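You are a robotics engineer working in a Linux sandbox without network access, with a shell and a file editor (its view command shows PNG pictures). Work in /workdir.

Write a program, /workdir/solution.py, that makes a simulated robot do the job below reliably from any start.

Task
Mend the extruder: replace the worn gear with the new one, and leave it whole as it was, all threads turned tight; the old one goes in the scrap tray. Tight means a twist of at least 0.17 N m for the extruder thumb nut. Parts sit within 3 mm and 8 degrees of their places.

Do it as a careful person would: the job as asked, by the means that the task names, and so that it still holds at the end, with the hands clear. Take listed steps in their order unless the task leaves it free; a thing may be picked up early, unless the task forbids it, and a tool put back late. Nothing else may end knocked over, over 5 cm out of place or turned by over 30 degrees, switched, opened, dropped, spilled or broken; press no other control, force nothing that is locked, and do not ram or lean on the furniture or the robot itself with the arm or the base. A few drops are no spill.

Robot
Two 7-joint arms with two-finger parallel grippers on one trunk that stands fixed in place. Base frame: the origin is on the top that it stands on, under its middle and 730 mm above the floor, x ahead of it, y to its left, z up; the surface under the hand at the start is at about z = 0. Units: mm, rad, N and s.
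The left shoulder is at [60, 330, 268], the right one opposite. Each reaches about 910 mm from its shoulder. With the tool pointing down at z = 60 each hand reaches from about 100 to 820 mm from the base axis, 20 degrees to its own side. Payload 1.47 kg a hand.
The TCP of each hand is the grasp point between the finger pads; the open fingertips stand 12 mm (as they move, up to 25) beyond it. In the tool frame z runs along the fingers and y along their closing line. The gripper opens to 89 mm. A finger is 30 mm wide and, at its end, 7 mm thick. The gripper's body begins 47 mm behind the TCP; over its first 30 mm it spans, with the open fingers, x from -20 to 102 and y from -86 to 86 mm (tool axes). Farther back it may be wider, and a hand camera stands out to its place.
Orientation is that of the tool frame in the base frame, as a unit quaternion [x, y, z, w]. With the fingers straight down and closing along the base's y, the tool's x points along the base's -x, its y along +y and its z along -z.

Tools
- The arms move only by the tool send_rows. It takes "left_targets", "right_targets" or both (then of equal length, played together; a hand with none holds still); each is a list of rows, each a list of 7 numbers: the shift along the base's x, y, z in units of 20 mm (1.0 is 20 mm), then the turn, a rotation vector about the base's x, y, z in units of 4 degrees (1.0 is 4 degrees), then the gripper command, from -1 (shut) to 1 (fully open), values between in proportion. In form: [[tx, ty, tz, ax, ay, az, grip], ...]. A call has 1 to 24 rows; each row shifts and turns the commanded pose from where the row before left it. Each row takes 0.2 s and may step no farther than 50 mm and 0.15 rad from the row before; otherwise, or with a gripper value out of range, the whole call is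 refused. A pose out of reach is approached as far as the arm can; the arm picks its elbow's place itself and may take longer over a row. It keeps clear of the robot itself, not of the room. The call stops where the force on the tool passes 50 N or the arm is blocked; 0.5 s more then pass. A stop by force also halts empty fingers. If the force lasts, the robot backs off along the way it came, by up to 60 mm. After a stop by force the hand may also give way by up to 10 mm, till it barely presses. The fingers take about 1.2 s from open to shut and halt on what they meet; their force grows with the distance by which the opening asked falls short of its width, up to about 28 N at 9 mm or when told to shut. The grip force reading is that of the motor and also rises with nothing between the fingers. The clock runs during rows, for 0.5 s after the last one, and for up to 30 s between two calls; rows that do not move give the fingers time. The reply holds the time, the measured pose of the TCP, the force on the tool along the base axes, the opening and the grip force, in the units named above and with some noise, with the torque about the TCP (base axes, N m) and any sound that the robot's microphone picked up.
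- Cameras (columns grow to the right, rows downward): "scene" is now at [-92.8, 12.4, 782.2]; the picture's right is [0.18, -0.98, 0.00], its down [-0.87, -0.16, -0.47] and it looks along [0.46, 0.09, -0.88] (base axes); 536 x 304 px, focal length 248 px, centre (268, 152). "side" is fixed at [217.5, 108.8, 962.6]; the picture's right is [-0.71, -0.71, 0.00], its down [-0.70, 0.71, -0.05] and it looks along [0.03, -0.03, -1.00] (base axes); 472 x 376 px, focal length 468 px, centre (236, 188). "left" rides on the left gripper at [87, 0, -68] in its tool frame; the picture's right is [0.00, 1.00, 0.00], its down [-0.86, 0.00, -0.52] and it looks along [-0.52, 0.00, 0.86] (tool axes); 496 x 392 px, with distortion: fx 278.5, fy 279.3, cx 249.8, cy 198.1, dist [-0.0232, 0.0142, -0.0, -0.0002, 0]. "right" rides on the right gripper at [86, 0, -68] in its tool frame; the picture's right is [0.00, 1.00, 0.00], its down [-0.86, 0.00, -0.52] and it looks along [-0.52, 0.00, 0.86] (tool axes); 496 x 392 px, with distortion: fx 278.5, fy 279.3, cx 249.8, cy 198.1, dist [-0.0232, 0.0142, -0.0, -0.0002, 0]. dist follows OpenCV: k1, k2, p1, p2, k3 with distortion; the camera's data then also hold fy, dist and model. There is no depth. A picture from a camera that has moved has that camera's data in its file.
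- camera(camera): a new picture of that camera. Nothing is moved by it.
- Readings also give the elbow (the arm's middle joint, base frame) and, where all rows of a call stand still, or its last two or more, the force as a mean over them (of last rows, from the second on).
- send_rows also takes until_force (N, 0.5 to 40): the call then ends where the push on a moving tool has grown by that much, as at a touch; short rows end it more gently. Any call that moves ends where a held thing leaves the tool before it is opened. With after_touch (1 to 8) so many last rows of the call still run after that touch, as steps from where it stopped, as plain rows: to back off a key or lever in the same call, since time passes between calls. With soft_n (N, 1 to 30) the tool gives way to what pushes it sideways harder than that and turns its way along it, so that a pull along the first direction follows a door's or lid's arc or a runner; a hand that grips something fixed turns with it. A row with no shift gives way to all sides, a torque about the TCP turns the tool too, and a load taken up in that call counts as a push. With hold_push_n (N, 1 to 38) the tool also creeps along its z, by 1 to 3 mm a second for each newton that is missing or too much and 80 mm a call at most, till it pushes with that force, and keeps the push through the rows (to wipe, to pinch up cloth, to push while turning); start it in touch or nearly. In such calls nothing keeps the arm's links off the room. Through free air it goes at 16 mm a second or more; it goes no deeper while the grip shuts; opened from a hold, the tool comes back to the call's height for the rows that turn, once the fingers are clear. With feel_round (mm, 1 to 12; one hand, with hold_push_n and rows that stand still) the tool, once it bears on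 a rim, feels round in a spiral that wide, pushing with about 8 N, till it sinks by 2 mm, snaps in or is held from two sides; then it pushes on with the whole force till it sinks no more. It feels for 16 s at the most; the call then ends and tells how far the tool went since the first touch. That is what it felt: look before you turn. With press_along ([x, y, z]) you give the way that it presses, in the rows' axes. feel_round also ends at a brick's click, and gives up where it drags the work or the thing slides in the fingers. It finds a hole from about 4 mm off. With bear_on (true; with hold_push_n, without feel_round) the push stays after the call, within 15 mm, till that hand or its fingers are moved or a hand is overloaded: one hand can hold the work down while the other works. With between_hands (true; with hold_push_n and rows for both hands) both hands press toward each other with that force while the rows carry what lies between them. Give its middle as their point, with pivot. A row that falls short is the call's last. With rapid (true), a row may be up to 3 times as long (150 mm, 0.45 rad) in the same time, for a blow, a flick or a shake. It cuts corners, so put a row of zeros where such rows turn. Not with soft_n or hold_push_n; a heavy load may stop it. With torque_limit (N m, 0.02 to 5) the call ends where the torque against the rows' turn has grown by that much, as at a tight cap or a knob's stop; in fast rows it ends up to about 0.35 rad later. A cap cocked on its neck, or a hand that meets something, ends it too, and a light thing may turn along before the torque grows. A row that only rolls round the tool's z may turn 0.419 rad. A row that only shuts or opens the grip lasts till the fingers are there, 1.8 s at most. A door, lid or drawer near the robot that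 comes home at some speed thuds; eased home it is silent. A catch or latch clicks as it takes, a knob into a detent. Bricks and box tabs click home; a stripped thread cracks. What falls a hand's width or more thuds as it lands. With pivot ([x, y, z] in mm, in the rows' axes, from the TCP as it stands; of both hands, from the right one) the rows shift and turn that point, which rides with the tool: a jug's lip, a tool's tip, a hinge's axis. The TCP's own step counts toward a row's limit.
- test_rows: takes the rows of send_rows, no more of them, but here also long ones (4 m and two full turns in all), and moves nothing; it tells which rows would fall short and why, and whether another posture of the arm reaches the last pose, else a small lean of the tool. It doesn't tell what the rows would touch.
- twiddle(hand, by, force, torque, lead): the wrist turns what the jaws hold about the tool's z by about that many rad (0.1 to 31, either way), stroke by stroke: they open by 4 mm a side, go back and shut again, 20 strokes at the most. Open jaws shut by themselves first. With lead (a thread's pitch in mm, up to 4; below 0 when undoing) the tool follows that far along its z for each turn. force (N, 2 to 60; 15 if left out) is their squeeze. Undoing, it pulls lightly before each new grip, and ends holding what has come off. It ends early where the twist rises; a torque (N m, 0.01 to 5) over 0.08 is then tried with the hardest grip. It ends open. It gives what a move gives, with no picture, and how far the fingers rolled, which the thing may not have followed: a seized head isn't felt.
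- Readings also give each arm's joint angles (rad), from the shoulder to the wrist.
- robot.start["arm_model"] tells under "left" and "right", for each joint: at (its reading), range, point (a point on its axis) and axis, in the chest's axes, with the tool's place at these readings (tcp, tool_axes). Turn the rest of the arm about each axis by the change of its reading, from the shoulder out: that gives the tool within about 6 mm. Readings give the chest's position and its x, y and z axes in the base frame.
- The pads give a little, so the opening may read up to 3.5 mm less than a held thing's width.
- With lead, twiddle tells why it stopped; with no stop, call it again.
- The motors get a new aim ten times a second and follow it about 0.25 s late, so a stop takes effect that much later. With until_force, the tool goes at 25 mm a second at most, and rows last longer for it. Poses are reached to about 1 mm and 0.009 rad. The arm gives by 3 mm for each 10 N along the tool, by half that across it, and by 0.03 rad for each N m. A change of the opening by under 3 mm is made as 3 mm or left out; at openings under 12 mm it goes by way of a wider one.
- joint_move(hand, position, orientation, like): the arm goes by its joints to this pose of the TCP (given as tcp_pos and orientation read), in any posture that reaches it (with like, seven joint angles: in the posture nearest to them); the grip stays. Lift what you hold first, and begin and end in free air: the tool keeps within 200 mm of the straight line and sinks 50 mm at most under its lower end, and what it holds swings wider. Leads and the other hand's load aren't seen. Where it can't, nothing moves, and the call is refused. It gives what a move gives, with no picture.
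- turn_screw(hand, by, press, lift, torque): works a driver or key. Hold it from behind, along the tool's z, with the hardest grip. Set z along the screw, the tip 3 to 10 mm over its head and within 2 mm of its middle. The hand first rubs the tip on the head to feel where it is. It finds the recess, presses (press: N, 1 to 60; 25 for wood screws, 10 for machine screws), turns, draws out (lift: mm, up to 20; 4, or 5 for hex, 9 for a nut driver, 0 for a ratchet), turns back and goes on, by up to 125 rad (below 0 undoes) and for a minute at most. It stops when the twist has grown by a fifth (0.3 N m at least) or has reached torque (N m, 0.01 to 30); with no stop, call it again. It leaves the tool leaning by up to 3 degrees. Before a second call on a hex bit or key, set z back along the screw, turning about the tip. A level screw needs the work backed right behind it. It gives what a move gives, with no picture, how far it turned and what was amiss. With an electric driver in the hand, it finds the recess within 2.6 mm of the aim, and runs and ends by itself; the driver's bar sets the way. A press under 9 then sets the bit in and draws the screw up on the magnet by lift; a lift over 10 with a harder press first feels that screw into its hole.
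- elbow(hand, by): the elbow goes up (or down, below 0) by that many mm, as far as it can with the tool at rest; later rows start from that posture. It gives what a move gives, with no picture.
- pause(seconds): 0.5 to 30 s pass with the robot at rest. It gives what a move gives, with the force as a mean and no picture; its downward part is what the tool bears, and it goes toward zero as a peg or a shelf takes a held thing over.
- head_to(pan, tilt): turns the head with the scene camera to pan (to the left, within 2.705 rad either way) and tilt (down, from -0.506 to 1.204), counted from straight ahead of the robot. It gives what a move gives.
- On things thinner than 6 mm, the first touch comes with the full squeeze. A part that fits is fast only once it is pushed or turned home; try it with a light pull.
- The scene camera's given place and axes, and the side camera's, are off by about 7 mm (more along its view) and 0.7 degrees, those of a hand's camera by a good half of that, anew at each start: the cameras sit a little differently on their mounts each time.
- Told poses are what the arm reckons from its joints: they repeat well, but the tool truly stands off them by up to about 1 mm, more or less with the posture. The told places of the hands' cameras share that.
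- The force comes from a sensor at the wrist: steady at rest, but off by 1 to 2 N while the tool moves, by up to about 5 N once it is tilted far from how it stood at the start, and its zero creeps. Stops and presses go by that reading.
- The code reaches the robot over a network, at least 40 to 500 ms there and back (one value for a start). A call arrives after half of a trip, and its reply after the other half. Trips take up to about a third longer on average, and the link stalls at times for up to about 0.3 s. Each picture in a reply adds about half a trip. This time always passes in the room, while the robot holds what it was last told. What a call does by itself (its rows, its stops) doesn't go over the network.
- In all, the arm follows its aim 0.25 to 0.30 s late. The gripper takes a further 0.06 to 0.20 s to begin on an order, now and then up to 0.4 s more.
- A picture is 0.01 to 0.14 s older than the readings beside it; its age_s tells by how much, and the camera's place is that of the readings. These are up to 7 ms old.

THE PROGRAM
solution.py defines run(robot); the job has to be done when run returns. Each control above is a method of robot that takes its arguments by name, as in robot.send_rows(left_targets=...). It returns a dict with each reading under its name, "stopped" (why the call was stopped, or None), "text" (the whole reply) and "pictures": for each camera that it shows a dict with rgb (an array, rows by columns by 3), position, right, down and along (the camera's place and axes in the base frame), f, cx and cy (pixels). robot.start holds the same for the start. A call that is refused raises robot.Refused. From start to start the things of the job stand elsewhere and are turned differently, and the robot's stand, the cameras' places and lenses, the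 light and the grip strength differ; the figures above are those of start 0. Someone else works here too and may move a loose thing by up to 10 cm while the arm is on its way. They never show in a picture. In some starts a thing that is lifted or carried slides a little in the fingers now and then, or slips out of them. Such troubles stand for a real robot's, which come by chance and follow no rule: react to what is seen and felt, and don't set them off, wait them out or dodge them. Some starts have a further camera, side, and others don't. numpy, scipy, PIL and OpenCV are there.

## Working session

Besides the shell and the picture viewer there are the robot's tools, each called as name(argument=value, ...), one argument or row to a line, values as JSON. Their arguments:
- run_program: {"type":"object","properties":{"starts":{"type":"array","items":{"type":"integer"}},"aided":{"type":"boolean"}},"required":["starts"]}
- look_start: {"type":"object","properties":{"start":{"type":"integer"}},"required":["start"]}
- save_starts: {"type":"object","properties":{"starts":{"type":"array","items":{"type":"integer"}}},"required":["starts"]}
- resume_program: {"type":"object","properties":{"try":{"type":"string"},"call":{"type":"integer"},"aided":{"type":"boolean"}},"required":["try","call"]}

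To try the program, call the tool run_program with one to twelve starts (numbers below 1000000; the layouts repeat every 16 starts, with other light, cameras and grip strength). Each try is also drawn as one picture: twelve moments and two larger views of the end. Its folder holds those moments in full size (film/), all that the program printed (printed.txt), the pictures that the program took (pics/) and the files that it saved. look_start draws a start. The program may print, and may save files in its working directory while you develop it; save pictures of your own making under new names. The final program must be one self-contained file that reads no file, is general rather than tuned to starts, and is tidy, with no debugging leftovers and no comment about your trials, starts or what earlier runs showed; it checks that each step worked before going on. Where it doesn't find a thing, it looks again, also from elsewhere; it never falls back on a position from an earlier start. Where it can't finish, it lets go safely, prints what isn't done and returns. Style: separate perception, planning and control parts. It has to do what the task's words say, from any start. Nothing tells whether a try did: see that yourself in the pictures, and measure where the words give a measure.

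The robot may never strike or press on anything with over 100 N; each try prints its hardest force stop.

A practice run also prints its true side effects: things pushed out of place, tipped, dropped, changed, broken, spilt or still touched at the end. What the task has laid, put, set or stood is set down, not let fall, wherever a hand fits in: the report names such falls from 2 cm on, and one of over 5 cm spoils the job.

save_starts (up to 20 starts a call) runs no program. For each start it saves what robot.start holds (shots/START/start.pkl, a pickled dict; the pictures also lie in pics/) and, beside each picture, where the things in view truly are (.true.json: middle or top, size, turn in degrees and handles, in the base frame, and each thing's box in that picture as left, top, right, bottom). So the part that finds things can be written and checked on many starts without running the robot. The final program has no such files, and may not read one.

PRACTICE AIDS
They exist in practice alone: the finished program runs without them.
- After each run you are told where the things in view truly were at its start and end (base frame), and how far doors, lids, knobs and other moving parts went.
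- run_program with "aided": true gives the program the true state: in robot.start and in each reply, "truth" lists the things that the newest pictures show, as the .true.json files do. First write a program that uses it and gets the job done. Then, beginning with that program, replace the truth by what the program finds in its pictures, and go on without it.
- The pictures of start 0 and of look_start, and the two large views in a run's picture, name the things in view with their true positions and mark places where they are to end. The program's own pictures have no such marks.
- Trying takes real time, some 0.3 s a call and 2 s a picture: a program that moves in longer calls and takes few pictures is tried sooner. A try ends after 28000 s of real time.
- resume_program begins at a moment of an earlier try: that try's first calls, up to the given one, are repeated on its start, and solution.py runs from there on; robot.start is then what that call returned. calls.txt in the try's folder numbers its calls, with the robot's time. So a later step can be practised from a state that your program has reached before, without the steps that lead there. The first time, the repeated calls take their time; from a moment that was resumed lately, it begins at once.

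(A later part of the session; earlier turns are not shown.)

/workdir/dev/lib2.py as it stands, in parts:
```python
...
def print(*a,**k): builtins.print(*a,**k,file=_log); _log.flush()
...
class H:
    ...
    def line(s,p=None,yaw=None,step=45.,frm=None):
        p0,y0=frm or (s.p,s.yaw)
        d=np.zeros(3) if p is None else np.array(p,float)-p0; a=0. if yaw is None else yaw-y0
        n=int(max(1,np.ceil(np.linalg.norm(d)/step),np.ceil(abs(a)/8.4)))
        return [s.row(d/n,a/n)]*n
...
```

```bash
cd /workdir; python3 - <<'E'
import pickle,numpy as np
np.set_printoptions(suppress=True,precision=5,linewidth=200)
S=pickle.load(open('runs/007_start6/log.pkl','rb')); print([type(x) for x in S],len(S))
for x in S[:20]:
    print(x[0], type(x[1]), [k for k in x[1].keys()][:30] if isinstance(x[1],dict) else x[1:3])
    break
print([ (x[0],len(x)) for x in S])
S=pickle.load(open('runs/009_start6/shots.pkl','rb')); print({k:v for k,v in S[1]['pic'].items() if k!='rgb'}, S[1]['pos'],S[1]['quat'])
E
ls runs/007_start6 runs/007_start6/pics | head -30; ls dev; python3 -c "import cv2,scipy,numpy,sys;print(cv2.__version__,scipy.__version__,numpy.__version__,sys.version)"
```

```text
[<class 'tuple'>, <class 'tuple'>, <class 'tuple'>, <class 'tuple'>, <class 'tuple'>, <class 'tuple'>] 6
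{'stopped': None, 'text': "time: 3.2\nleft_tcp_pos: [301.0, 598.3, 330.4]\nleft_orientation: [-0.258, 0.966, 0.001, -0.001]\nleft_wrist_force: [-0.2, -0.3, 0.0]\nleft_ft_torque: [0.04, -0.03, 0.0]\nleft_width: 88.9\nleft_grip_force: 0.1\nleft_joint angles: [0.426, -0.766, -0.862, 2.101, -0.557, 1.599, -2.909]\nleft_elbow: [-85.8, 439.7, 503.0]\nright_tcp_pos: [150.7, 50.5, 229.6]\nright_orientation: [0.26, 0.966, 0.0, 0.0]\nright_wrist_force: [0.0, 0.2, 0.2]\nright_ft_torque: [-0.03, 0.0, -0.01]\nright_width: 88.9\nright_grip_force: 0.0\nright_joint angles: [0.698, -0.314, 0.586, 2.302, 0.192, 1.112, -1.442]\nright_elbow: [4.0, -339.0, 559.9]\nleft joints allow a turn about the tool's z of: [0.873, -6.283]\nright joints allow a turn about the tool's z of: [5.061, -1.745]\nchest position: [0.1, -0.1, 268.1]\nchest axes: [[1.0, 0.0, 0.0], [0.0, 1.0, 0.0], [0.0, 0.0, 1.0]]\nhead pan, tilt: [0.496, 1.199]", 'time': 3.2, 'left_tcp_pos': [301.0, 598.3, 330.4], 'left_orientation': [-0.258, 0.966, 0.001, -0.001], 'left_wrist_force': [-0.2, -0.3, 0.0], 'left_ft_torque': [0.04, -0.03, 0.0], 'left_width': 88.9, 'left_grip_force': 0.1, 'left_joint angles': [0.426, -0.766, -0.862, 2.101, -0.557, 1.599, -2.909], 'left_elbow': [-85.8, 439.7, 503.0], 'right_tcp_pos': [150.7, 50.5, 229.6], 'right_orientation': [0.26, 0.966, 0.0, 0.0], 'right_wrist_force': [0.0, 0.2, 0.2], 'right_ft_torque': [-0.03, 0.0, -0.01], 'right_width': 88.9, 'right_grip_force': 0.0, 'right_joint angles': [0.698, -0.314, 0.586, 2.302, 0.192, 1.112, -1.442], 'right_elbow': [4.0, -339.0, 559.9], "left joints allow a turn about the tool's z of": [0.873, -6.283], "right joints allow a turn about the tool's z of": [5.061, -1.745], 'chest position': [0.1, -0.1, 268.1], 'chest axes': [[1.0, 0.0, 0.0], [0.0, 1.0, 0.0], [0.0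, 0.0, 1.0]], 'head pan, tilt': [0.496, 1.199], 'truth': [{'name': 'extruder motor', 'centre': [151.0, 51.0, 50.0], 'size': [130.0, 100.0, 99.0], 'yaw': -73.0, 'tilt': 0, 'foot_top_z': [0.0, 99.0]}, {'name': 'new gear', 'centre': [244.0, -21.0, 19.0], 'size': [18.0, 18.0, 20.0], 'yaw': 26.0, 'tilt': 0, 'foot_top_z': [9.0, 29.0]}, {'name': 'extruder cover', 'centre': [151.0, 51.0, 84.0], 'size': [92.0, 34.0, 8.0], 'yaw': -73.0, 'tilt': 0, 'foot_top_z': [80.0, 88.0]}, {'name': 'extruder thumb nut', 'centre': [140.0, 85.0, 94.0], 'size': [25.0, 25.0, 13.0], 'yaw': -73.0, 'tilt': 0, 'foot_top_z': [88.0, 101.0]}, {'name': 'extruder thumb nut', 'centre': [161.0, 16.0, 94.0], 'size': [25.0, 25.0, 13.0], 'yaw': -73.0, 'tilt': 0, 'foot_top_z': [88.0, 101.0]}, {'name': 'shaft spinner', 'centre': [151.0, 51.0, 98.0], 'size': [25.0, 25.0, 15.0], 'yaw': -73.0, 'tilt': 0, 'foot_top_z': [90.0, 105.0]}, {'name': 'scrap', 'top': [313.0, -82.0, 13.0], 'size': [94.0, 74.0], 'yaw': -48.0}, {'name': 'scrap tray', 'centre': [313.0, -82.0, 20.0], 'size': [100.0, 80.0, 22.0], 'yaw': -48.0, 'tilt': 0, 'foot_top_z': [9.0, 31.0]}, {'name': 'orange cloth', 'centre': [299.0, 609.0, 13.0], 'corners': [[213.0, 515.0, 1.0], [399.0, 520.0, 1.0], [372.0, 700.0, 8.0], [205.0, 715.0, 1.0]], 'top_z': 43.0, 'own_corners': [[205.0, 715.0, 1.0], [213.0, 515.0, 1.0], [399.0, 520.0, 1.0], [372.0, 700.0, 8.0]], 'lies_open': 0.4}, {'name': 'spares kit board', 'centre': [318.0, -123.0, 9.0], 'size': [220.0, 170.0, 17.0], 'yaw': -90.0, 'tilt': 0, 'foot_top_z': [0.0, 17.0]}, {'name': 'fixings kit board', 'centre': [315.0, 355.0, 10.0], 'size': [200.0, 170.0, 19.0], 'yaw': -91.0, 'tilt': 0, 'foot_top_z': [0.0, 19.0]}], 'pictures': None} <class 'dict'> ['stopped', 'text', 'taken', 'truth', 'pictures']
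[({'stopped': None, 'text': "time: 3.2\nleft_tcp_pos: [301.0, 598.3, 330.4]\nleft_orientation: [-0.258, 0.966, 0.001, -0.001]\nleft_wrist_force: [-0.2, -0.3, 0.0]\nleft_ft_torque: [0.04, -0.03, 0.0]\nleft_width: 88.9\nleft_grip_force: 0.1\nleft_joint angles: [0.426, -0.766, -0.862, 2.101, -0.557, 1.599, -2.909]\nleft_elbow: [-85.8, 439.7, 503.0]\nright_tcp_pos: [150.7, 50.5, 229.6]\nright_orientation: [0.26, 0.966, 0.0, 0.0]\nright_wrist_force: [0.0, 0.2, 0.2]\nright_ft_torque: [-0.03, 0.0, -0.01]\nright_width: 88.9\nright_grip_force: 0.0\nright_joint angles: [0.698, -0.314, 0.586, 2.302, 0.192, 1.112, -1.442]\nright_elbow: [4.0, -339.0, 559.9]\nleft joints allow a turn about the tool's z of: [0.873, -6.283]\nright joints allow a turn about the tool's z of: [5.061, -1.745]\nchest position: [0.1, -0.1, 268.1]\nchest axes: [[1.0, 0.0, 0.0], [0.0, 1.0, 0.0], [0.0, 0.0, 1.0]]\nhead pan, tilt: [0.496, 1.199]", 'time': 3.2, 'left_tcp_pos': [301.0, 598.3, 330.4], 'left_orientation': [-0.258, 0.966, 0.001, -0.001], 'left_wrist_force': [-0.2, -0.3, 0.0], 'left_ft_torque': [0.04, -0.03, 0.0], 'left_width': 88.9, 'left_grip_force': 0.1, 'left_joint angles': [0.426, -0.766, -0.862, 2.101, -0.557, 1.599, -2.909], 'left_elbow': [-85.8, 439.7, 503.0], 'right_tcp_pos': [150.7, 50.5, 229.6], 'right_orientation': [0.26, 0.966, 0.0, 0.0], 'right_wrist_force': [0.0, 0.2, 0.2], 'right_ft_torque': [-0.03, 0.0, -0.01], 'right_width': 88.9, 'right_grip_force': 0.0, 'right_joint angles': [0.698, -0.314, 0.586, 2.302, 0.192, 1.112, -1.442], 'right_elbow': [4.0, -339.0, 559.9], "left joints allow a turn about the tool's z of": [0.873, -6.283], "right joints allow a turn about the tool's z of": [5.061, -1.745], 'chest position': [0.1, -0.1, 268.1], 'chest axes': [[1.0, 0.0, 0.0], [0.0, 1.0, 0.0], [0.0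, 0.0, 1.0]], 'head pan, tilt': [0.496, 1.199], 'truth': [{'name': 'extruder motor', 'centre': [151.0, 51.0, 50.0], 'size': [130.0, 100.0, 99.0], 'yaw': -73.0, 'tilt': 0, 'foot_top_z': [0.0, 99.0]}, {'name': 'new gear', 'centre': [244.0, -21.0, 19.0], 'size': [18.0, 18.0, 20.0], 'yaw': 26.0, 'tilt': 0, 'foot_top_z': [9.0, 29.0]}, {'name': 'extruder cover', 'centre': [151.0, 51.0, 84.0], 'size': [92.0, 34.0, 8.0], 'yaw': -73.0, 'tilt': 0, 'foot_top_z': [80.0, 88.0]}, {'name': 'extruder thumb nut', 'centre': [140.0, 85.0, 94.0], 'size': [25.0, 25.0, 13.0], 'yaw': -73.0, 'tilt': 0, 'foot_top_z': [88.0, 101.0]}, {'name': 'extruder thumb nut', 'centre': [161.0, 16.0, 94.0], 'size': [25.0, 25.0, 13.0], 'yaw': -73.0, 'tilt': 0, 'foot_top_z': [88.0, 101.0]}, {'name': 'shaft spinner', 'centre': [151.0, 51.0, 98.0], 'size': [25.0, 25.0, 15.0], 'yaw': -73.0, 'tilt': 0, 'foot_top_z': [90.0, 105.0]}, {'name': 'scrap', 'top': [313.0, -82.0, 13.0], 'size': [94.0, 74.0], 'yaw': -48.0}, {'name': 'scrap tray', 'centre': [313.0, -82.0, 20.0], 'size': [100.0, 80.0, 22.0], 'yaw': -48.0, 'tilt': 0, 'foot_top_z': [9.0, 31.0]}, {'name': 'orange cloth', 'centre': [299.0, 609.0, 13.0], 'corners': [[213.0, 515.0, 1.0], [399.0, 520.0, 1.0], [372.0, 700.0, 8.0], [205.0, 715.0, 1.0]], 'top_z': 43.0, 'own_corners': [[205.0, 715.0, 1.0], [213.0, 515.0, 1.0], [399.0, 520.0, 1.0], [372.0, 700.0, 8.0]], 'lies_open': 0.4}, {'name': 'spares kit board', 'centre': [318.0, -123.0, 9.0], 'size': [220.0, 170.0, 17.0], 'yaw': -90.0, 'tilt': 0, 'foot_top_z': [0.0, 17.0]}, {'name': 'fixings kit board', 'centre': [315.0, 355.0, 10.0], 'size': [200.0, 170.0, 19.0], 'yaw': -91.0, 'tilt': 0, 'foot_top_z': [0.0, 19.0]}], 'pictures': None}, 2), ({'stopped': None, 'text': "time: 5.9\nleft_tcp_pos: [301.0, 598.4, 330.3]\nleft_orientation: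 [-0.258, 0.966, 0.001, -0.001]\nleft_wrist_force: [0.0, -0.1, 0.0]\nleft_ft_torque: [0.01, 0.01, -0.01]\nleft_width: 88.9\nleft_grip_force: 0.0\nleft_joint angles: [0.426, -0.766, -0.862, 2.101, -0.557, 1.599, -2.909]\nleft_elbow: [-85.8, 439.7, 503.0]\nright_tcp_pos: [150.9, 50.5, 229.6]\nright_orientation: [0.966, -0.26, -0.001, -0.001]\nright_wrist_force: [0.4, -0.4, 0.3]\nright_ft_torque: [0.05, 0.06, 0.0]\nright_width: 88.9\nright_grip_force: 0.0\nright_joint angles: [0.119, -0.586, 1.044, 2.279, 0.534, 1.232, 1.41]\nright_elbow: [-83.9, -301.0, 527.0]\nright joints allow a turn about the tool's z of: [1.92, -4.887]\nchest position: [0.1, -0.1, 268.1]\nchest axes: [[1.0, 0.0, 0.0], [0.0, 1.0, 0.0], [0.0, 0.0, 1.0]]\nhead pan, tilt: [0.496, 1.199]", 'time': 5.9, 'left_tcp_pos': [301.0, 598.4, 330.3], 'left_orientation': [-0.258, 0.966, 0.001, -0.001], 'left_wrist_force': [0.0, -0.1, 0.0], 'left_ft_torque': [0.01, 0.01, -0.01], 'left_width': 88.9, 'left_grip_force': 0.0, 'left_joint angles': [0.426, -0.766, -0.862, 2.101, -0.557, 1.599, -2.909], 'left_elbow': [-85.8, 439.7, 503.0], 'right_tcp_pos': [150.9, 50.5, 229.6], 'right_orientation': [0.966, -0.26, -0.001, -0.001], 'right_wrist_force': [0.4, -0.4, 0.3], 'right_ft_torque': [0.05, 0.06, 0.0], 'right_width': 88.9, 'right_grip_force': 0.0, 'right_joint angles': [0.119, -0.586, 1.044, 2.279, 0.534, 1.232, 1.41], 'right_elbow': [-83.9, -301.0, 527.0], "right joints allow a turn about the tool's z of": [1.92, -4.887], 'chest position': [0.1, -0.1, 268.1], 'chest axes': [[1.0, 0.0, 0.0], [0.0, 1.0, 0.0], [0.0, 0.0, 1.0]], 'head pan, tilt': [0.496, 1.199], 'truth': [{'name': 'extruder motor', 'centre': [151.0, 51.0, 50.0], 'size': [130.0, 100.0, 99.0], 'yaw': -73.0, 'tilt': 0, 'foot_top_z': [0.0, 99.0]}, {'name': 'new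 gear', 'centre': [244.0, -21.0, 19.0], 'size': [18.0, 18.0, 20.0], 'yaw': 26.0, 'tilt': 0, 'foot_top_z': [9.0, 29.0]}, {'name': 'extruder cover', 'centre': [151.0, 51.0, 84.0], 'size': [92.0, 34.0, 8.0], 'yaw': -73.0, 'tilt': 0, 'foot_top_z': [80.0, 88.0]}, {'name': 'extruder thumb nut', 'centre': [140.0, 85.0, 94.0], 'size': [25.0, 25.0, 13.0], 'yaw': -73.0, 'tilt': 0, 'foot_top_z': [88.0, 101.0]}, {'name': 'extruder thumb nut', 'centre': [161.0, 16.0, 94.0], 'size': [25.0, 25.0, 13.0], 'yaw': -73.0, 'tilt': 0, 'foot_top_z': [88.0, 101.0]}, {'name': 'shaft spinner', 'centre': [151.0, 51.0, 98.0], 'size': [25.0, 25.0, 15.0], 'yaw': -73.0, 'tilt': 0, 'foot_top_z': [90.0, 105.0]}, {'name': 'scrap', 'top': [313.0, -82.0, 13.0], 'size': [94.0, 74.0], 'yaw': -48.0}, {'name': 'scrap tray', 'centre': [313.0, -82.0, 20.0], 'size': [100.0, 80.0, 22.0], 'yaw': -48.0, 'tilt': 0, 'foot_top_z': [9.0, 31.0]}, {'name': 'orange cloth', 'centre': [299.0, 609.0, 13.0], 'corners': [[213.0, 515.0, 1.0], [399.0, 520.0, 1.0], [372.0, 700.0, 8.0], [205.0, 715.0, 1.0]], 'top_z': 43.0, 'own_corners': [[205.0, 715.0, 1.0], [213.0, 515.0, 1.0], [399.0, 520.0, 1.0], [372.0, 700.0, 8.0]], 'lies_open': 0.4}, {'name': 'spares kit board', 'centre': [318.0, -123.0, 9.0], 'size': [220.0, 170.0, 17.0], 'yaw': -90.0, 'tilt': 0, 'foot_top_z': [0.0, 17.0]}, {'name': 'fixings kit board', 'centre': [315.0, 355.0, 10.0], 'size': [200.0, 170.0, 19.0], 'yaw': -91.0, 'tilt': 0, 'foot_top_z': [0.0, 19.0]}], 'pictures': None}, 2), ({'stopped': None, 'text': "time: 7.5\nleft_tcp_pos: [300.9, 598.4, 330.4]\nleft_orientation: [-0.258, 0.966, 0.001, -0.001]\nleft_wrist_force: [0.1, 0.1, -0.1]\nleft_ft_torque: [-0.03, 0.01, 0.0]\nleft_width: 88.9\nleft_grip_force: 0.1\nleft_joint angles: [0.426, -0.766, -0.862, 2.101, -0.557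, 1.599, -2.909]\nleft_elbow: [-85.8, 439.7, 503.0]\nright_tcp_pos: [150.9, 50.5, 144.7]\nright_orientation: [0.966, -0.258, -0.002, 0.002]\nright_wrist_force: [0.1, -0.2, -0.1]\nright_ft_torque: [0.01, 0.03, -0.01]\nright_width: 37.6\nright_grip_force: 0.0\nright_joint angles: [0.021, -0.473, 1.264, 2.421, 0.564, 0.962, 1.419]\nright_elbow: [-60.0, -282.2, 536.1]\nright joints allow a turn about the tool's z of: [1.92, -4.712]\nchest position: [0.1, -0.1, 268.1]\nchest axes: [[1.0, 0.0, 0.0], [0.0, 1.0, 0.0], [0.0, 0.0, 1.0]]\nhead pan, tilt: [0.496, 1.199]", 'time': 7.5, 'left_tcp_pos': [300.9, 598.4, 330.4], 'left_orientation': [-0.258, 0.966, 0.001, -0.001], 'left_wrist_force': [0.1, 0.1, -0.1], 'left_ft_torque': [-0.03, 0.01, 0.0], 'left_width': 88.9, 'left_grip_force': 0.1, 'left_joint angles': [0.426, -0.766, -0.862, 2.101, -0.557, 1.599, -2.909], 'left_elbow': [-85.8, 439.7, 503.0], 'right_tcp_pos': [150.9, 50.5, 144.7], 'right_orientation': [0.966, -0.258, -0.002, 0.002], 'right_wrist_force': [0.1, -0.2, -0.1], 'right_ft_torque': [0.01, 0.03, -0.01], 'right_width': 37.6, 'right_grip_force': 0.0, 'right_joint angles': [0.021, -0.473, 1.264, 2.421, 0.564, 0.962, 1.419], 'right_elbow': [-60.0, -282.2, 536.1], "right joints allow a turn about the tool's z of": [1.92, -4.712], 'chest position': [0.1, -0.1, 268.1], 'chest axes': [[1.0, 0.0, 0.0], [0.0, 1.0, 0.0], [0.0, 0.0, 1.0]], 'head pan, tilt': [0.496, 1.199], 'truth': [{'name': 'extruder motor', 'centre': [151.0, 51.0, 50.0], 'size': [130.0, 100.0, 99.0], 'yaw': -73.0, 'tilt': 0, 'foot_top_z': [0.0, 99.0]}, {'name': 'new gear', 'centre': [244.0, -21.0, 19.0], 'size': [18.0, 18.0, 20.0], 'yaw': 26.0, 'tilt': 0, 'foot_top_z': [9.0, 29.0]}, {'name': 'extruder cover', 'centre': [151.0, 51.0, 84.0], 'size': [92.0, 34.0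, 8.0], 'yaw': -73.0, 'tilt': 0, 'foot_top_z': [80.0, 88.0]}, {'name': 'extruder thumb nut', 'centre': [140.0, 85.0, 94.0], 'size': [25.0, 25.0, 13.0], 'yaw': -73.0, 'tilt': 0, 'foot_top_z': [88.0, 101.0]}, {'name': 'extruder thumb nut', 'centre': [161.0, 16.0, 94.0], 'size': [25.0, 25.0, 13.0], 'yaw': -73.0, 'tilt': 0, 'foot_top_z': [88.0, 101.0]}, {'name': 'shaft spinner', 'centre': [151.0, 51.0, 98.0], 'size': [25.0, 25.0, 15.0], 'yaw': -73.0, 'tilt': 0, 'foot_top_z': [90.0, 105.0]}, {'name': 'scrap', 'top': [313.0, -82.0, 13.0], 'size': [94.0, 74.0], 'yaw': -48.0}, {'name': 'scrap tray', 'centre': [313.0, -82.0, 20.0], 'size': [100.0, 80.0, 22.0], 'yaw': -48.0, 'tilt': 0, 'foot_top_z': [9.0, 31.0]}, {'name': 'spares kit board', 'centre': [318.0, -123.0, 9.0], 'size': [220.0, 170.0, 17.0], 'yaw': -90.0, 'tilt': 0, 'foot_top_z': [0.0, 17.0]}, {'name': 'orange cloth', 'centre': [299.0, 609.0, 13.0], 'corners': [[213.0, 515.0, 1.0], [399.0, 520.0, 1.0], [372.0, 700.0, 8.0], [205.0, 715.0, 1.0]], 'top_z': 43.0, 'own_corners': [[205.0, 715.0, 1.0], [213.0, 515.0, 1.0], [399.0, 520.0, 1.0], [372.0, 700.0, 8.0]], 'lies_open': 0.4}, {'name': 'fixings kit board', 'centre': [315.0, 355.0, 10.0], 'size': [200.0, 170.0, 19.0], 'yaw': -91.0, 'tilt': 0, 'foot_top_z': [0.0, 19.0]}], 'pictures': None}, 2), ({'stopped': None, 'text': "time: 10.2\nleft_tcp_pos: [300.9, 598.4, 330.3]\nleft_orientation: [-0.258, 0.966, 0.001, -0.001]\nleft_wrist_force: [-0.2, -0.1, -0.1]\nleft_ft_torque: [0.01, -0.03, -0.01]\nleft_width: 88.9\nleft_grip_force: 0.0\nleft_joint angles: [0.426, -0.766, -0.862, 2.101, -0.557, 1.599, -2.909]\nleft_elbow: [-85.8, 439.7, 503.0]\nright_tcp_pos: [151.2, 50.9, 144.7]\nright_orientation: [0.257, 0.966, 0.0, 0.001]\nright_wrist_force: [0.1, -0.2, 0.0]\nright_ft_torque: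 [0.04, 0.01, 0.01]\nright_width: 37.6\nright_grip_force: 0.0\nright_joint angles: [0.574, -0.192, 0.754, 2.449, 0.175, 0.841, -1.419]\nright_elbow: [25.1, -310.0, 562.8]\nright joints allow a turn about the tool's z of: [5.061, -1.571]\nchest position: [0.1, -0.1, 268.1]\nchest axes: [[1.0, 0.0, 0.0], [0.0, 1.0, 0.0], [0.0, 0.0, 1.0]]\nhead pan, tilt: [0.496, 1.199]", 'time': 10.2, 'left_tcp_pos': [300.9, 598.4, 330.3], 'left_orientation': [-0.258, 0.966, 0.001, -0.001], 'left_wrist_force': [-0.2, -0.1, -0.1], 'left_ft_torque': [0.01, -0.03, -0.01], 'left_width': 88.9, 'left_grip_force': 0.0, 'left_joint angles': [0.426, -0.766, -0.862, 2.101, -0.557, 1.599, -2.909], 'left_elbow': [-85.8, 439.7, 503.0], 'right_tcp_pos': [151.2, 50.9, 144.7], 'right_orientation': [0.257, 0.966, 0.0, 0.001], 'right_wrist_force': [0.1, -0.2, 0.0], 'right_ft_torque': [0.04, 0.01, 0.01], 'right_width': 37.6, 'right_grip_force': 0.0, 'right_joint angles': [0.574, -0.192, 0.754, 2.449, 0.175, 0.841, -1.419], 'right_elbow': [25.1, -310.0, 562.8], "right joints allow a turn about the tool's z of": [5.061, -1.571], 'chest position': [0.1, -0.1, 268.1], 'chest axes': [[1.0, 0.0, 0.0], [0.0, 1.0, 0.0], [0.0, 0.0, 1.0]], 'head pan, tilt': [0.496, 1.199], 'truth': [{'name': 'extruder motor', 'centre': [151.0, 51.0, 50.0], 'size': [130.0, 100.0, 99.0], 'yaw': -73.0, 'tilt': 0, 'foot_top_z': [0.0, 99.0]}, {'name': 'new gear', 'centre': [244.0, -21.0, 19.0], 'size': [18.0, 18.0, 20.0], 'yaw': 26.0, 'tilt': 0, 'foot_top_z': [9.0, 29.0]}, {'name': 'extruder cover', 'centre': [151.0, 51.0, 84.0], 'size': [92.0, 34.0, 8.0], 'yaw': -73.0, 'tilt': 0, 'foot_top_z': [80.0, 88.0]}, {'name': 'extruder thumb nut', 'centre': [140.0, 85.0, 94.0], 'size': [25.0, 25.0, 13.0], 'yaw': -73.0, 'tilt': 0, 'foot_top_z': [88.0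, 101.0]}, {'name': 'extruder thumb nut', 'centre': [161.0, 16.0, 94.0], 'size': [25.0, 25.0, 13.0], 'yaw': -73.0, 'tilt': 0, 'foot_top_z': [88.0, 101.0]}, {'name': 'shaft spinner', 'centre': [151.0, 51.0, 98.0], 'size': [25.0, 25.0, 15.0], 'yaw': -73.0, 'tilt': 0, 'foot_top_z': [90.0, 105.0]}, {'name': 'scrap', 'top': [313.0, -82.0, 13.0], 'size': [94.0, 74.0], 'yaw': -48.0}, {'name': 'scrap tray', 'centre': [313.0, -82.0, 20.0], 'size': [100.0, 80.0, 22.0], 'yaw': -48.0, 'tilt': 0, 'foot_top_z': [9.0, 31.0]}, {'name': 'spares kit board', 'centre': [318.0, -123.0, 9.0], 'size': [220.0, 170.0, 17.0], 'yaw': -90.0, 'tilt': 0, 'foot_top_z': [0.0, 17.0]}, {'name': 'orange cloth', 'centre': [299.0, 609.0, 13.0], 'corners': [[213.0, 515.0, 1.0], [399.0, 520.0, 1.0], [372.0, 700.0, 8.0], [205.0, 715.0, 1.0]], 'top_z': 43.0, 'own_corners': [[205.0, 715.0, 1.0], [213.0, 515.0, 1.0], [399.0, 520.0, 1.0], [372.0, 700.0, 8.0]], 'lies_open': 0.4}, {'name': 'fixings kit board', 'centre': [315.0, 355.0, 10.0], 'size': [200.0, 170.0, 19.0], 'yaw': -91.0, 'tilt': 0, 'foot_top_z': [0.0, 19.0]}], 'pictures': None}, 2), ({'stopped': None, 'text': "time: 11.6\nleft_tcp_pos: [301.0, 598.4, 330.4]\nleft_orientation: [-0.258, 0.966, 0.001, -0.001]\nleft_wrist_force: [-0.1, 0.0, -0.1]\nleft_ft_torque: [0.0, -0.01, 0.0]\nleft_width: 88.9\nleft_grip_force: 0.0\nleft_joint angles: [0.426, -0.766, -0.862, 2.101, -0.557, 1.599, -2.909]\nleft_elbow: [-85.8, 439.7, 503.0]\nright_tcp_pos: [151.1, 50.6, 145.2]\nright_orientation: [0.596, 0.803, 0.0, 0.001]\nright_wrist_force: [-0.1, -0.2, 0.4]\nright_ft_torque: [0.02, -0.02, 0.0]\nright_width: 37.6\nright_grip_force: 0.0\nright_joint angles: [0.442, -0.222, 0.881, 2.445, 0.227, 0.853, -0.705]\nright_elbow: [14.1, -307.2, 561.0]\nright joints allow a turn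 about the tool's z of: [4.363, -2.443]\nchest position: [0.1, -0.1, 268.1]\nchest axes: [[1.0, 0.0, 0.0], [0.0, 1.0, 0.0], [0.0, 0.0, 1.0]]\nhead pan, tilt: [0.496, 1.199]", 'time': 11.6, 'left_tcp_pos': [301.0, 598.4, 330.4], 'left_orientation': [-0.258, 0.966, 0.001, -0.001], 'left_wrist_force': [-0.1, 0.0, -0.1], 'left_ft_torque': [0.0, -0.01, 0.0], 'left_width': 88.9, 'left_grip_force': 0.0, 'left_joint angles': [0.426, -0.766, -0.862, 2.101, -0.557, 1.599, -2.909], 'left_elbow': [-85.8, 439.7, 503.0], 'right_tcp_pos': [151.1, 50.6, 145.2], 'right_orientation': [0.596, 0.803, 0.0, 0.001], 'right_wrist_force': [-0.1, -0.2, 0.4], 'right_ft_torque': [0.02, -0.02, 0.0], 'right_width': 37.6, 'right_grip_force': 0.0, 'right_joint angles': [0.442, -0.222, 0.881, 2.445, 0.227, 0.853, -0.705], 'right_elbow': [14.1, -307.2, 561.0], "right joints allow a turn about the tool's z of": [4.363, -2.443], 'chest position': [0.1, -0.1, 268.1], 'chest axes': [[1.0, 0.0, 0.0], [0.0, 1.0, 0.0], [0.0, 0.0, 1.0]], 'head pan, tilt': [0.496, 1.199], 'truth': [{'name': 'extruder motor', 'centre': [151.0, 51.0, 50.0], 'size': [130.0, 100.0, 99.0], 'yaw': -73.0, 'tilt': 0, 'foot_top_z': [0.0, 99.0]}, {'name': 'new gear', 'centre': [244.0, -21.0, 19.0], 'size': [18.0, 18.0, 20.0], 'yaw': 26.0, 'tilt': 0, 'foot_top_z': [9.0, 29.0]}, {'name': 'extruder cover', 'centre': [151.0, 51.0, 84.0], 'size': [92.0, 34.0, 8.0], 'yaw': -73.0, 'tilt': 0, 'foot_top_z': [80.0, 88.0]}, {'name': 'extruder thumb nut', 'centre': [140.0, 85.0, 94.0], 'size': [25.0, 25.0, 13.0], 'yaw': -73.0, 'tilt': 0, 'foot_top_z': [88.0, 101.0]}, {'name': 'extruder thumb nut', 'centre': [161.0, 16.0, 94.0], 'size': [25.0, 25.0, 13.0], 'yaw': -73.0, 'tilt': 0, 'foot_top_z': [88.0, 101.0]}, {'name': 'shaft spinner', 'centre': [151.0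, 51.0, 98.0], 'size': [25.0, 25.0, 15.0], 'yaw': -73.0, 'tilt': 0, 'foot_top_z': [90.0, 105.0]}, {'name': 'scrap', 'top': [313.0, -82.0, 13.0], 'size': [94.0, 74.0], 'yaw': -48.0}, {'name': 'scrap tray', 'centre': [313.0, -82.0, 20.0], 'size': [100.0, 80.0, 22.0], 'yaw': -48.0, 'tilt': 0, 'foot_top_z': [9.0, 31.0]}, {'name': 'spares kit board', 'centre': [318.0, -123.0, 9.0], 'size': [220.0, 170.0, 17.0], 'yaw': -90.0, 'tilt': 0, 'foot_top_z': [0.0, 17.0]}, {'name': 'orange cloth', 'centre': [299.0, 609.0, 13.0], 'corners': [[213.0, 515.0, 1.0], [399.0, 520.0, 1.0], [372.0, 700.0, 8.0], [205.0, 715.0, 1.0]], 'top_z': 43.0, 'own_corners': [[205.0, 715.0, 1.0], [213.0, 515.0, 1.0], [399.0, 520.0, 1.0], [372.0, 700.0, 8.0]], 'lies_open': 0.4}, {'name': 'fixings kit board', 'centre': [315.0, 355.0, 10.0], 'size': [200.0, 170.0, 19.0], 'yaw': -91.0, 'tilt': 0, 'foot_top_z': [0.0, 19.0]}], 'pictures': None}, 2), ({'stopped': None, 'text': "time: 21.6\nleft_tcp_pos: [301.0, 598.4, 330.3]\nleft_orientation: [-0.258, 0.966, 0.001, -0.001]\nleft_wrist_force: [-0.2, 0.2, 0.0]\nleft_ft_torque: [-0.04, -0.02, 0.0]\nleft_width: 88.9\nleft_grip_force: 0.1\nleft_joint angles: [0.426, -0.766, -0.862, 2.101, -0.557, 1.599, -2.909]\nleft_elbow: [-85.8, 439.7, 503.0]\nright_tcp_pos: [151.6, 50.8, 144.3]\nright_orientation: [0.593, 0.805, -0.002, 0.001]\nright_wrist_force: [0.3, -0.2, -14.9]\nright_ft_torque: [0.04, 0.04, 0.0]\nright_width: 24.9\nright_grip_force: 28.0\nright_joint angles: [0.445, -0.215, 0.878, 2.445, 0.22, 0.852, -0.705]\nright_elbow: [16.1, -306.0, 560.8]\nright joints allow a turn about the tool's z of: [4.363, -2.443]\nchest position: [0.1, -0.1, 268.1]\nchest axes: [[1.0, 0.0, -0.0001], [0.0, 1.0, 0.0], [0.0001, 0.0, 1.0]]\nhead pan, tilt: [0.496, 1.199]", 'time': 21.6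, 'left_tcp_pos': [301.0, 598.4, 330.3], 'left_orientation': [-0.258, 0.966, 0.001, -0.001], 'left_wrist_force': [-0.2, 0.2, 0.0], 'left_ft_torque': [-0.04, -0.02, 0.0], 'left_width': 88.9, 'left_grip_force': 0.1, 'left_joint angles': [0.426, -0.766, -0.862, 2.101, -0.557, 1.599, -2.909], 'left_elbow': [-85.8, 439.7, 503.0], 'right_tcp_pos': [151.6, 50.8, 144.3], 'right_orientation': [0.593, 0.805, -0.002, 0.001], 'right_wrist_force': [0.3, -0.2, -14.9], 'right_ft_torque': [0.04, 0.04, 0.0], 'right_width': 24.9, 'right_grip_force': 28.0, 'right_joint angles': [0.445, -0.215, 0.878, 2.445, 0.22, 0.852, -0.705], 'right_elbow': [16.1, -306.0, 560.8], "right joints allow a turn about the tool's z of": [4.363, -2.443], 'chest position': [0.1, -0.1, 268.1], 'chest axes': [[1.0, 0.0, -0.0001], [0.0, 1.0, 0.0], [0.0001, 0.0, 1.0]], 'head pan, tilt': [0.496, 1.199], 'truth': [{'name': 'extruder motor', 'centre': [151.0, 50.0, 76.0], 'size': [130.0, 100.0, 99.0], 'yaw': -73.0, 'tilt': 0, 'foot_top_z': [26.0, 126.0]}, {'name': 'new gear', 'centre': [244.0, -21.0, 19.0], 'size': [18.0, 18.0, 20.0], 'yaw': 26.0, 'tilt': 0, 'foot_top_z': [9.0, 29.0]}, {'name': 'extruder cover', 'centre': [151.0, 50.0, 110.0], 'size': [92.0, 34.0, 8.0], 'yaw': -73.0, 'tilt': 0, 'foot_top_z': [106.0, 114.0]}, {'name': 'extruder thumb nut', 'centre': [141.0, 85.0, 121.0], 'size': [25.0, 25.0, 13.0], 'yaw': -73.0, 'tilt': 0, 'foot_top_z': [114.0, 127.0]}, {'name': 'extruder thumb nut', 'centre': [162.0, 16.0, 121.0], 'size': [25.0, 25.0, 13.0], 'yaw': -73.0, 'tilt': 0, 'foot_top_z': [114.0, 127.0]}, {'name': 'shaft spinner', 'centre': [151.0, 50.0, 124.0], 'size': [25.0, 25.0, 15.0], 'yaw': -73.0, 'tilt': 0, 'foot_top_z': [116.0, 131.0]}, {'name': 'scrap', 'top': [313.0, -82.0, 13.0], 'size': [94.0, 74.0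], 'yaw': -48.0}, {'name': 'scrap tray', 'centre': [313.0, -82.0, 20.0], 'size': [100.0, 80.0, 22.0], 'yaw': -48.0, 'tilt': 0, 'foot_top_z': [9.0, 31.0]}, {'name': 'spares kit board', 'centre': [318.0, -123.0, 9.0], 'size': [220.0, 170.0, 17.0], 'yaw': -90.0, 'tilt': 0, 'foot_top_z': [0.0, 17.0]}, {'name': 'orange cloth', 'centre': [299.0, 609.0, 13.0], 'corners': [[213.0, 515.0, 1.0], [399.0, 520.0, 1.0], [372.0, 700.0, 8.0], [205.0, 715.0, 1.0]], 'top_z': 43.0, 'own_corners': [[205.0, 715.0, 1.0], [213.0, 515.0, 1.0], [399.0, 520.0, 1.0], [372.0, 700.0, 8.0]], 'lies_open': 0.4}, {'name': 'fixings kit board', 'centre': [315.0, 355.0, 10.0], 'size': [200.0, 170.0, 19.0], 'yaw': -91.0, 'tilt': 0, 'foot_top_z': [0.0, 19.0]}], 'pictures': None}, 2)]
{'position': array([124.2, 134.1, 217. ]), 'right': array([0.957 , 0.29  , 0.0044]), 'down': array([ 0.2456, -0.8184,  0.5196]), 'along': array([ 0.1543, -0.4961, -0.8544]), 'f': 278.5, 'cx': 249.8, 'cy': 198.1, 'fy': 279.3, 'dist': array([-0.0232,  0.0142, -0.    , -0.0002,  0.    ]), 'model': 'radial', 'age_s': 0.024} [151.1  50.8 149.4] [0.59599 0.80299 0.      0.002  ]
runs/007_start6:
calls.txt
film
film.png
log.pkl
log.txt
pics
printed.txt
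solution.py

runs/007_start6/pics:
000_left.json
000_left.png
000_right.json
000_right.png
000_scene.json
000_scene.png
000_side.json
000_side.png
002_right.json
002_right.png
005_right.json
005_right.png
007_right.json
007_right.png
009_right.json
009_right.png
012_right.json
012_right.png
023_right.json
e1.py
e2.py
e3.py
lib.py
lib2.py
mm.py
mont.py
sm.py
4.12.0 1.16.1 2.3.5 3.13.15 (main, Aug  5 2026, 12:25:43) [GCC 15.3.0]
```

```bash
mkdir -p /workdir/src; cd /workdir; cat > dev/col.py <<'E'
import pickle,glob,numpy as np,cv2
from PIL import Image, ImageDraw
def proj(p,P):
    R=np.array([p['right'],p['down'],p['along']]); X=(P-p['position'])@R.T; x=X[:,:2]/X[:,2:]; r2=(x**2).sum(1,keepdims=True); d=p['dist']
    return x*(1+d[0]*r2+d[1]*r2**2)*[p['f'],p['fy']]+[p['cx'],p['cy']]
def wb(rgb):
    im=cv2.GaussianBlur(rgb.astype(np.float32),(0,0),0.7); px=im[::4,::4].reshape(-1,3)
    hi,lo=px.max(1),px.min(1); g=px[(hi-lo<0.2*hi)&(hi>70)&(hi<240)]; ratio=np.median(g/g.mean(1,keepdims=True),0)
    return im/ratio, ratio, np.median(g)
ims=[]
for r in sorted(glob.glob('runs/009_*'))+['runs/008_start0','runs/008_start12']:
    S=pickle.load(open(r+'/shots.pkl','rb'))
    H=np.zeros((100,150))
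    out=[]
    for s in S:
        im,ra,lv=wb(s['pic']['rgb']); out.append(list(ra)+[lv])
        R,G,B=im[...,0],im[...,1],im[...,2]; m=(R>B+8)&(R>60)&(R>=G*0.9)
        sat=((R-B)/(R+15))[m]; hue=((G-B)/(R-B+1e-3))[m]
        H+=np.histogram2d(sat,hue,bins=(100,150),range=((0,1),(-0.3,1.2)))[0]
    out=np.array(out); print(r[-7:],out.min(0).round(2),out.max(0).round(2))
    h=cv2.applyColorMap(np.uint8(np.clip(np.log1p(H)*30,0,255))[::-1],cv2.COLORMAP_JET); h=cv2.resize(h,None,fx=2.5,fy=2.5)
    for v in (0,0.25,0.5,0.75,1): cv2.line(h,(int((v+.3)*250),0),(int((v+.3)*250),250),(255,255,255),1)
    for v in (.25,.5,.75): cv2.line(h,(0,int(v*250)),(375,int(v*250)),(255,255,255),1)
    cv2.putText(h,r[-7:],(2,12),0,.5,(255,255,255)); ims.append(h)
while len(ims)%4: ims.append(ims[0]*0)
cv2.imwrite('m.png',np.vstack([np.hstack(ims[i:i+4]) for i in range(0,len(ims),4)]))
E
python3 dev/col.py
```

```text
_start1 [  1.03   1.     0.97 134.51] [  1.04   1.     0.97 169.83]
start11 [  0.97   1.     1.01 154.31] [  0.99   1.     1.03 192.82]
start13 [  1.04   1.     0.95 129.  ] [  1.05   1.     0.96 170.81]
start14 [  1.05   1.01   0.93 142.76] [  1.06   1.02   0.94 175.95]
_start2 [  1.01   1.     0.98 127.69] [  1.02   1.     0.99 163.11]
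_start3 [  0.96   1.01   1.01 107.98] [  0.98   1.01   1.03 162.97]
_start4 [  1.04   1.     0.95 120.86] [  1.05   1.     0.96 151.98]
_start5 [  0.95   0.99   1.04 153.48] [  0.97   0.99   1.06 183.5 ]
_start6 [  0.98   1.02   0.99 132.7 ] [  0.99   1.02   1.   172.92]
_start7 [  0.96   1.01   1.02 147.81] [  0.96   1.01   1.03 195.29]
_start8 [  0.98   0.99   1.03 139.9 ] [  0.98   0.99   1.04 175.9 ]
_start9 [  0.97   1.01   1.01 142.  ] [  0.97   1.02   1.02 176.1 ]
_start0 [  0.97   0.99   1.01 138.97] [  1.     0.99   1.04 190.77]
start12 [  0.97   0.99   0.94 140.11] [  1.07   1.     1.03 173.5 ]
```

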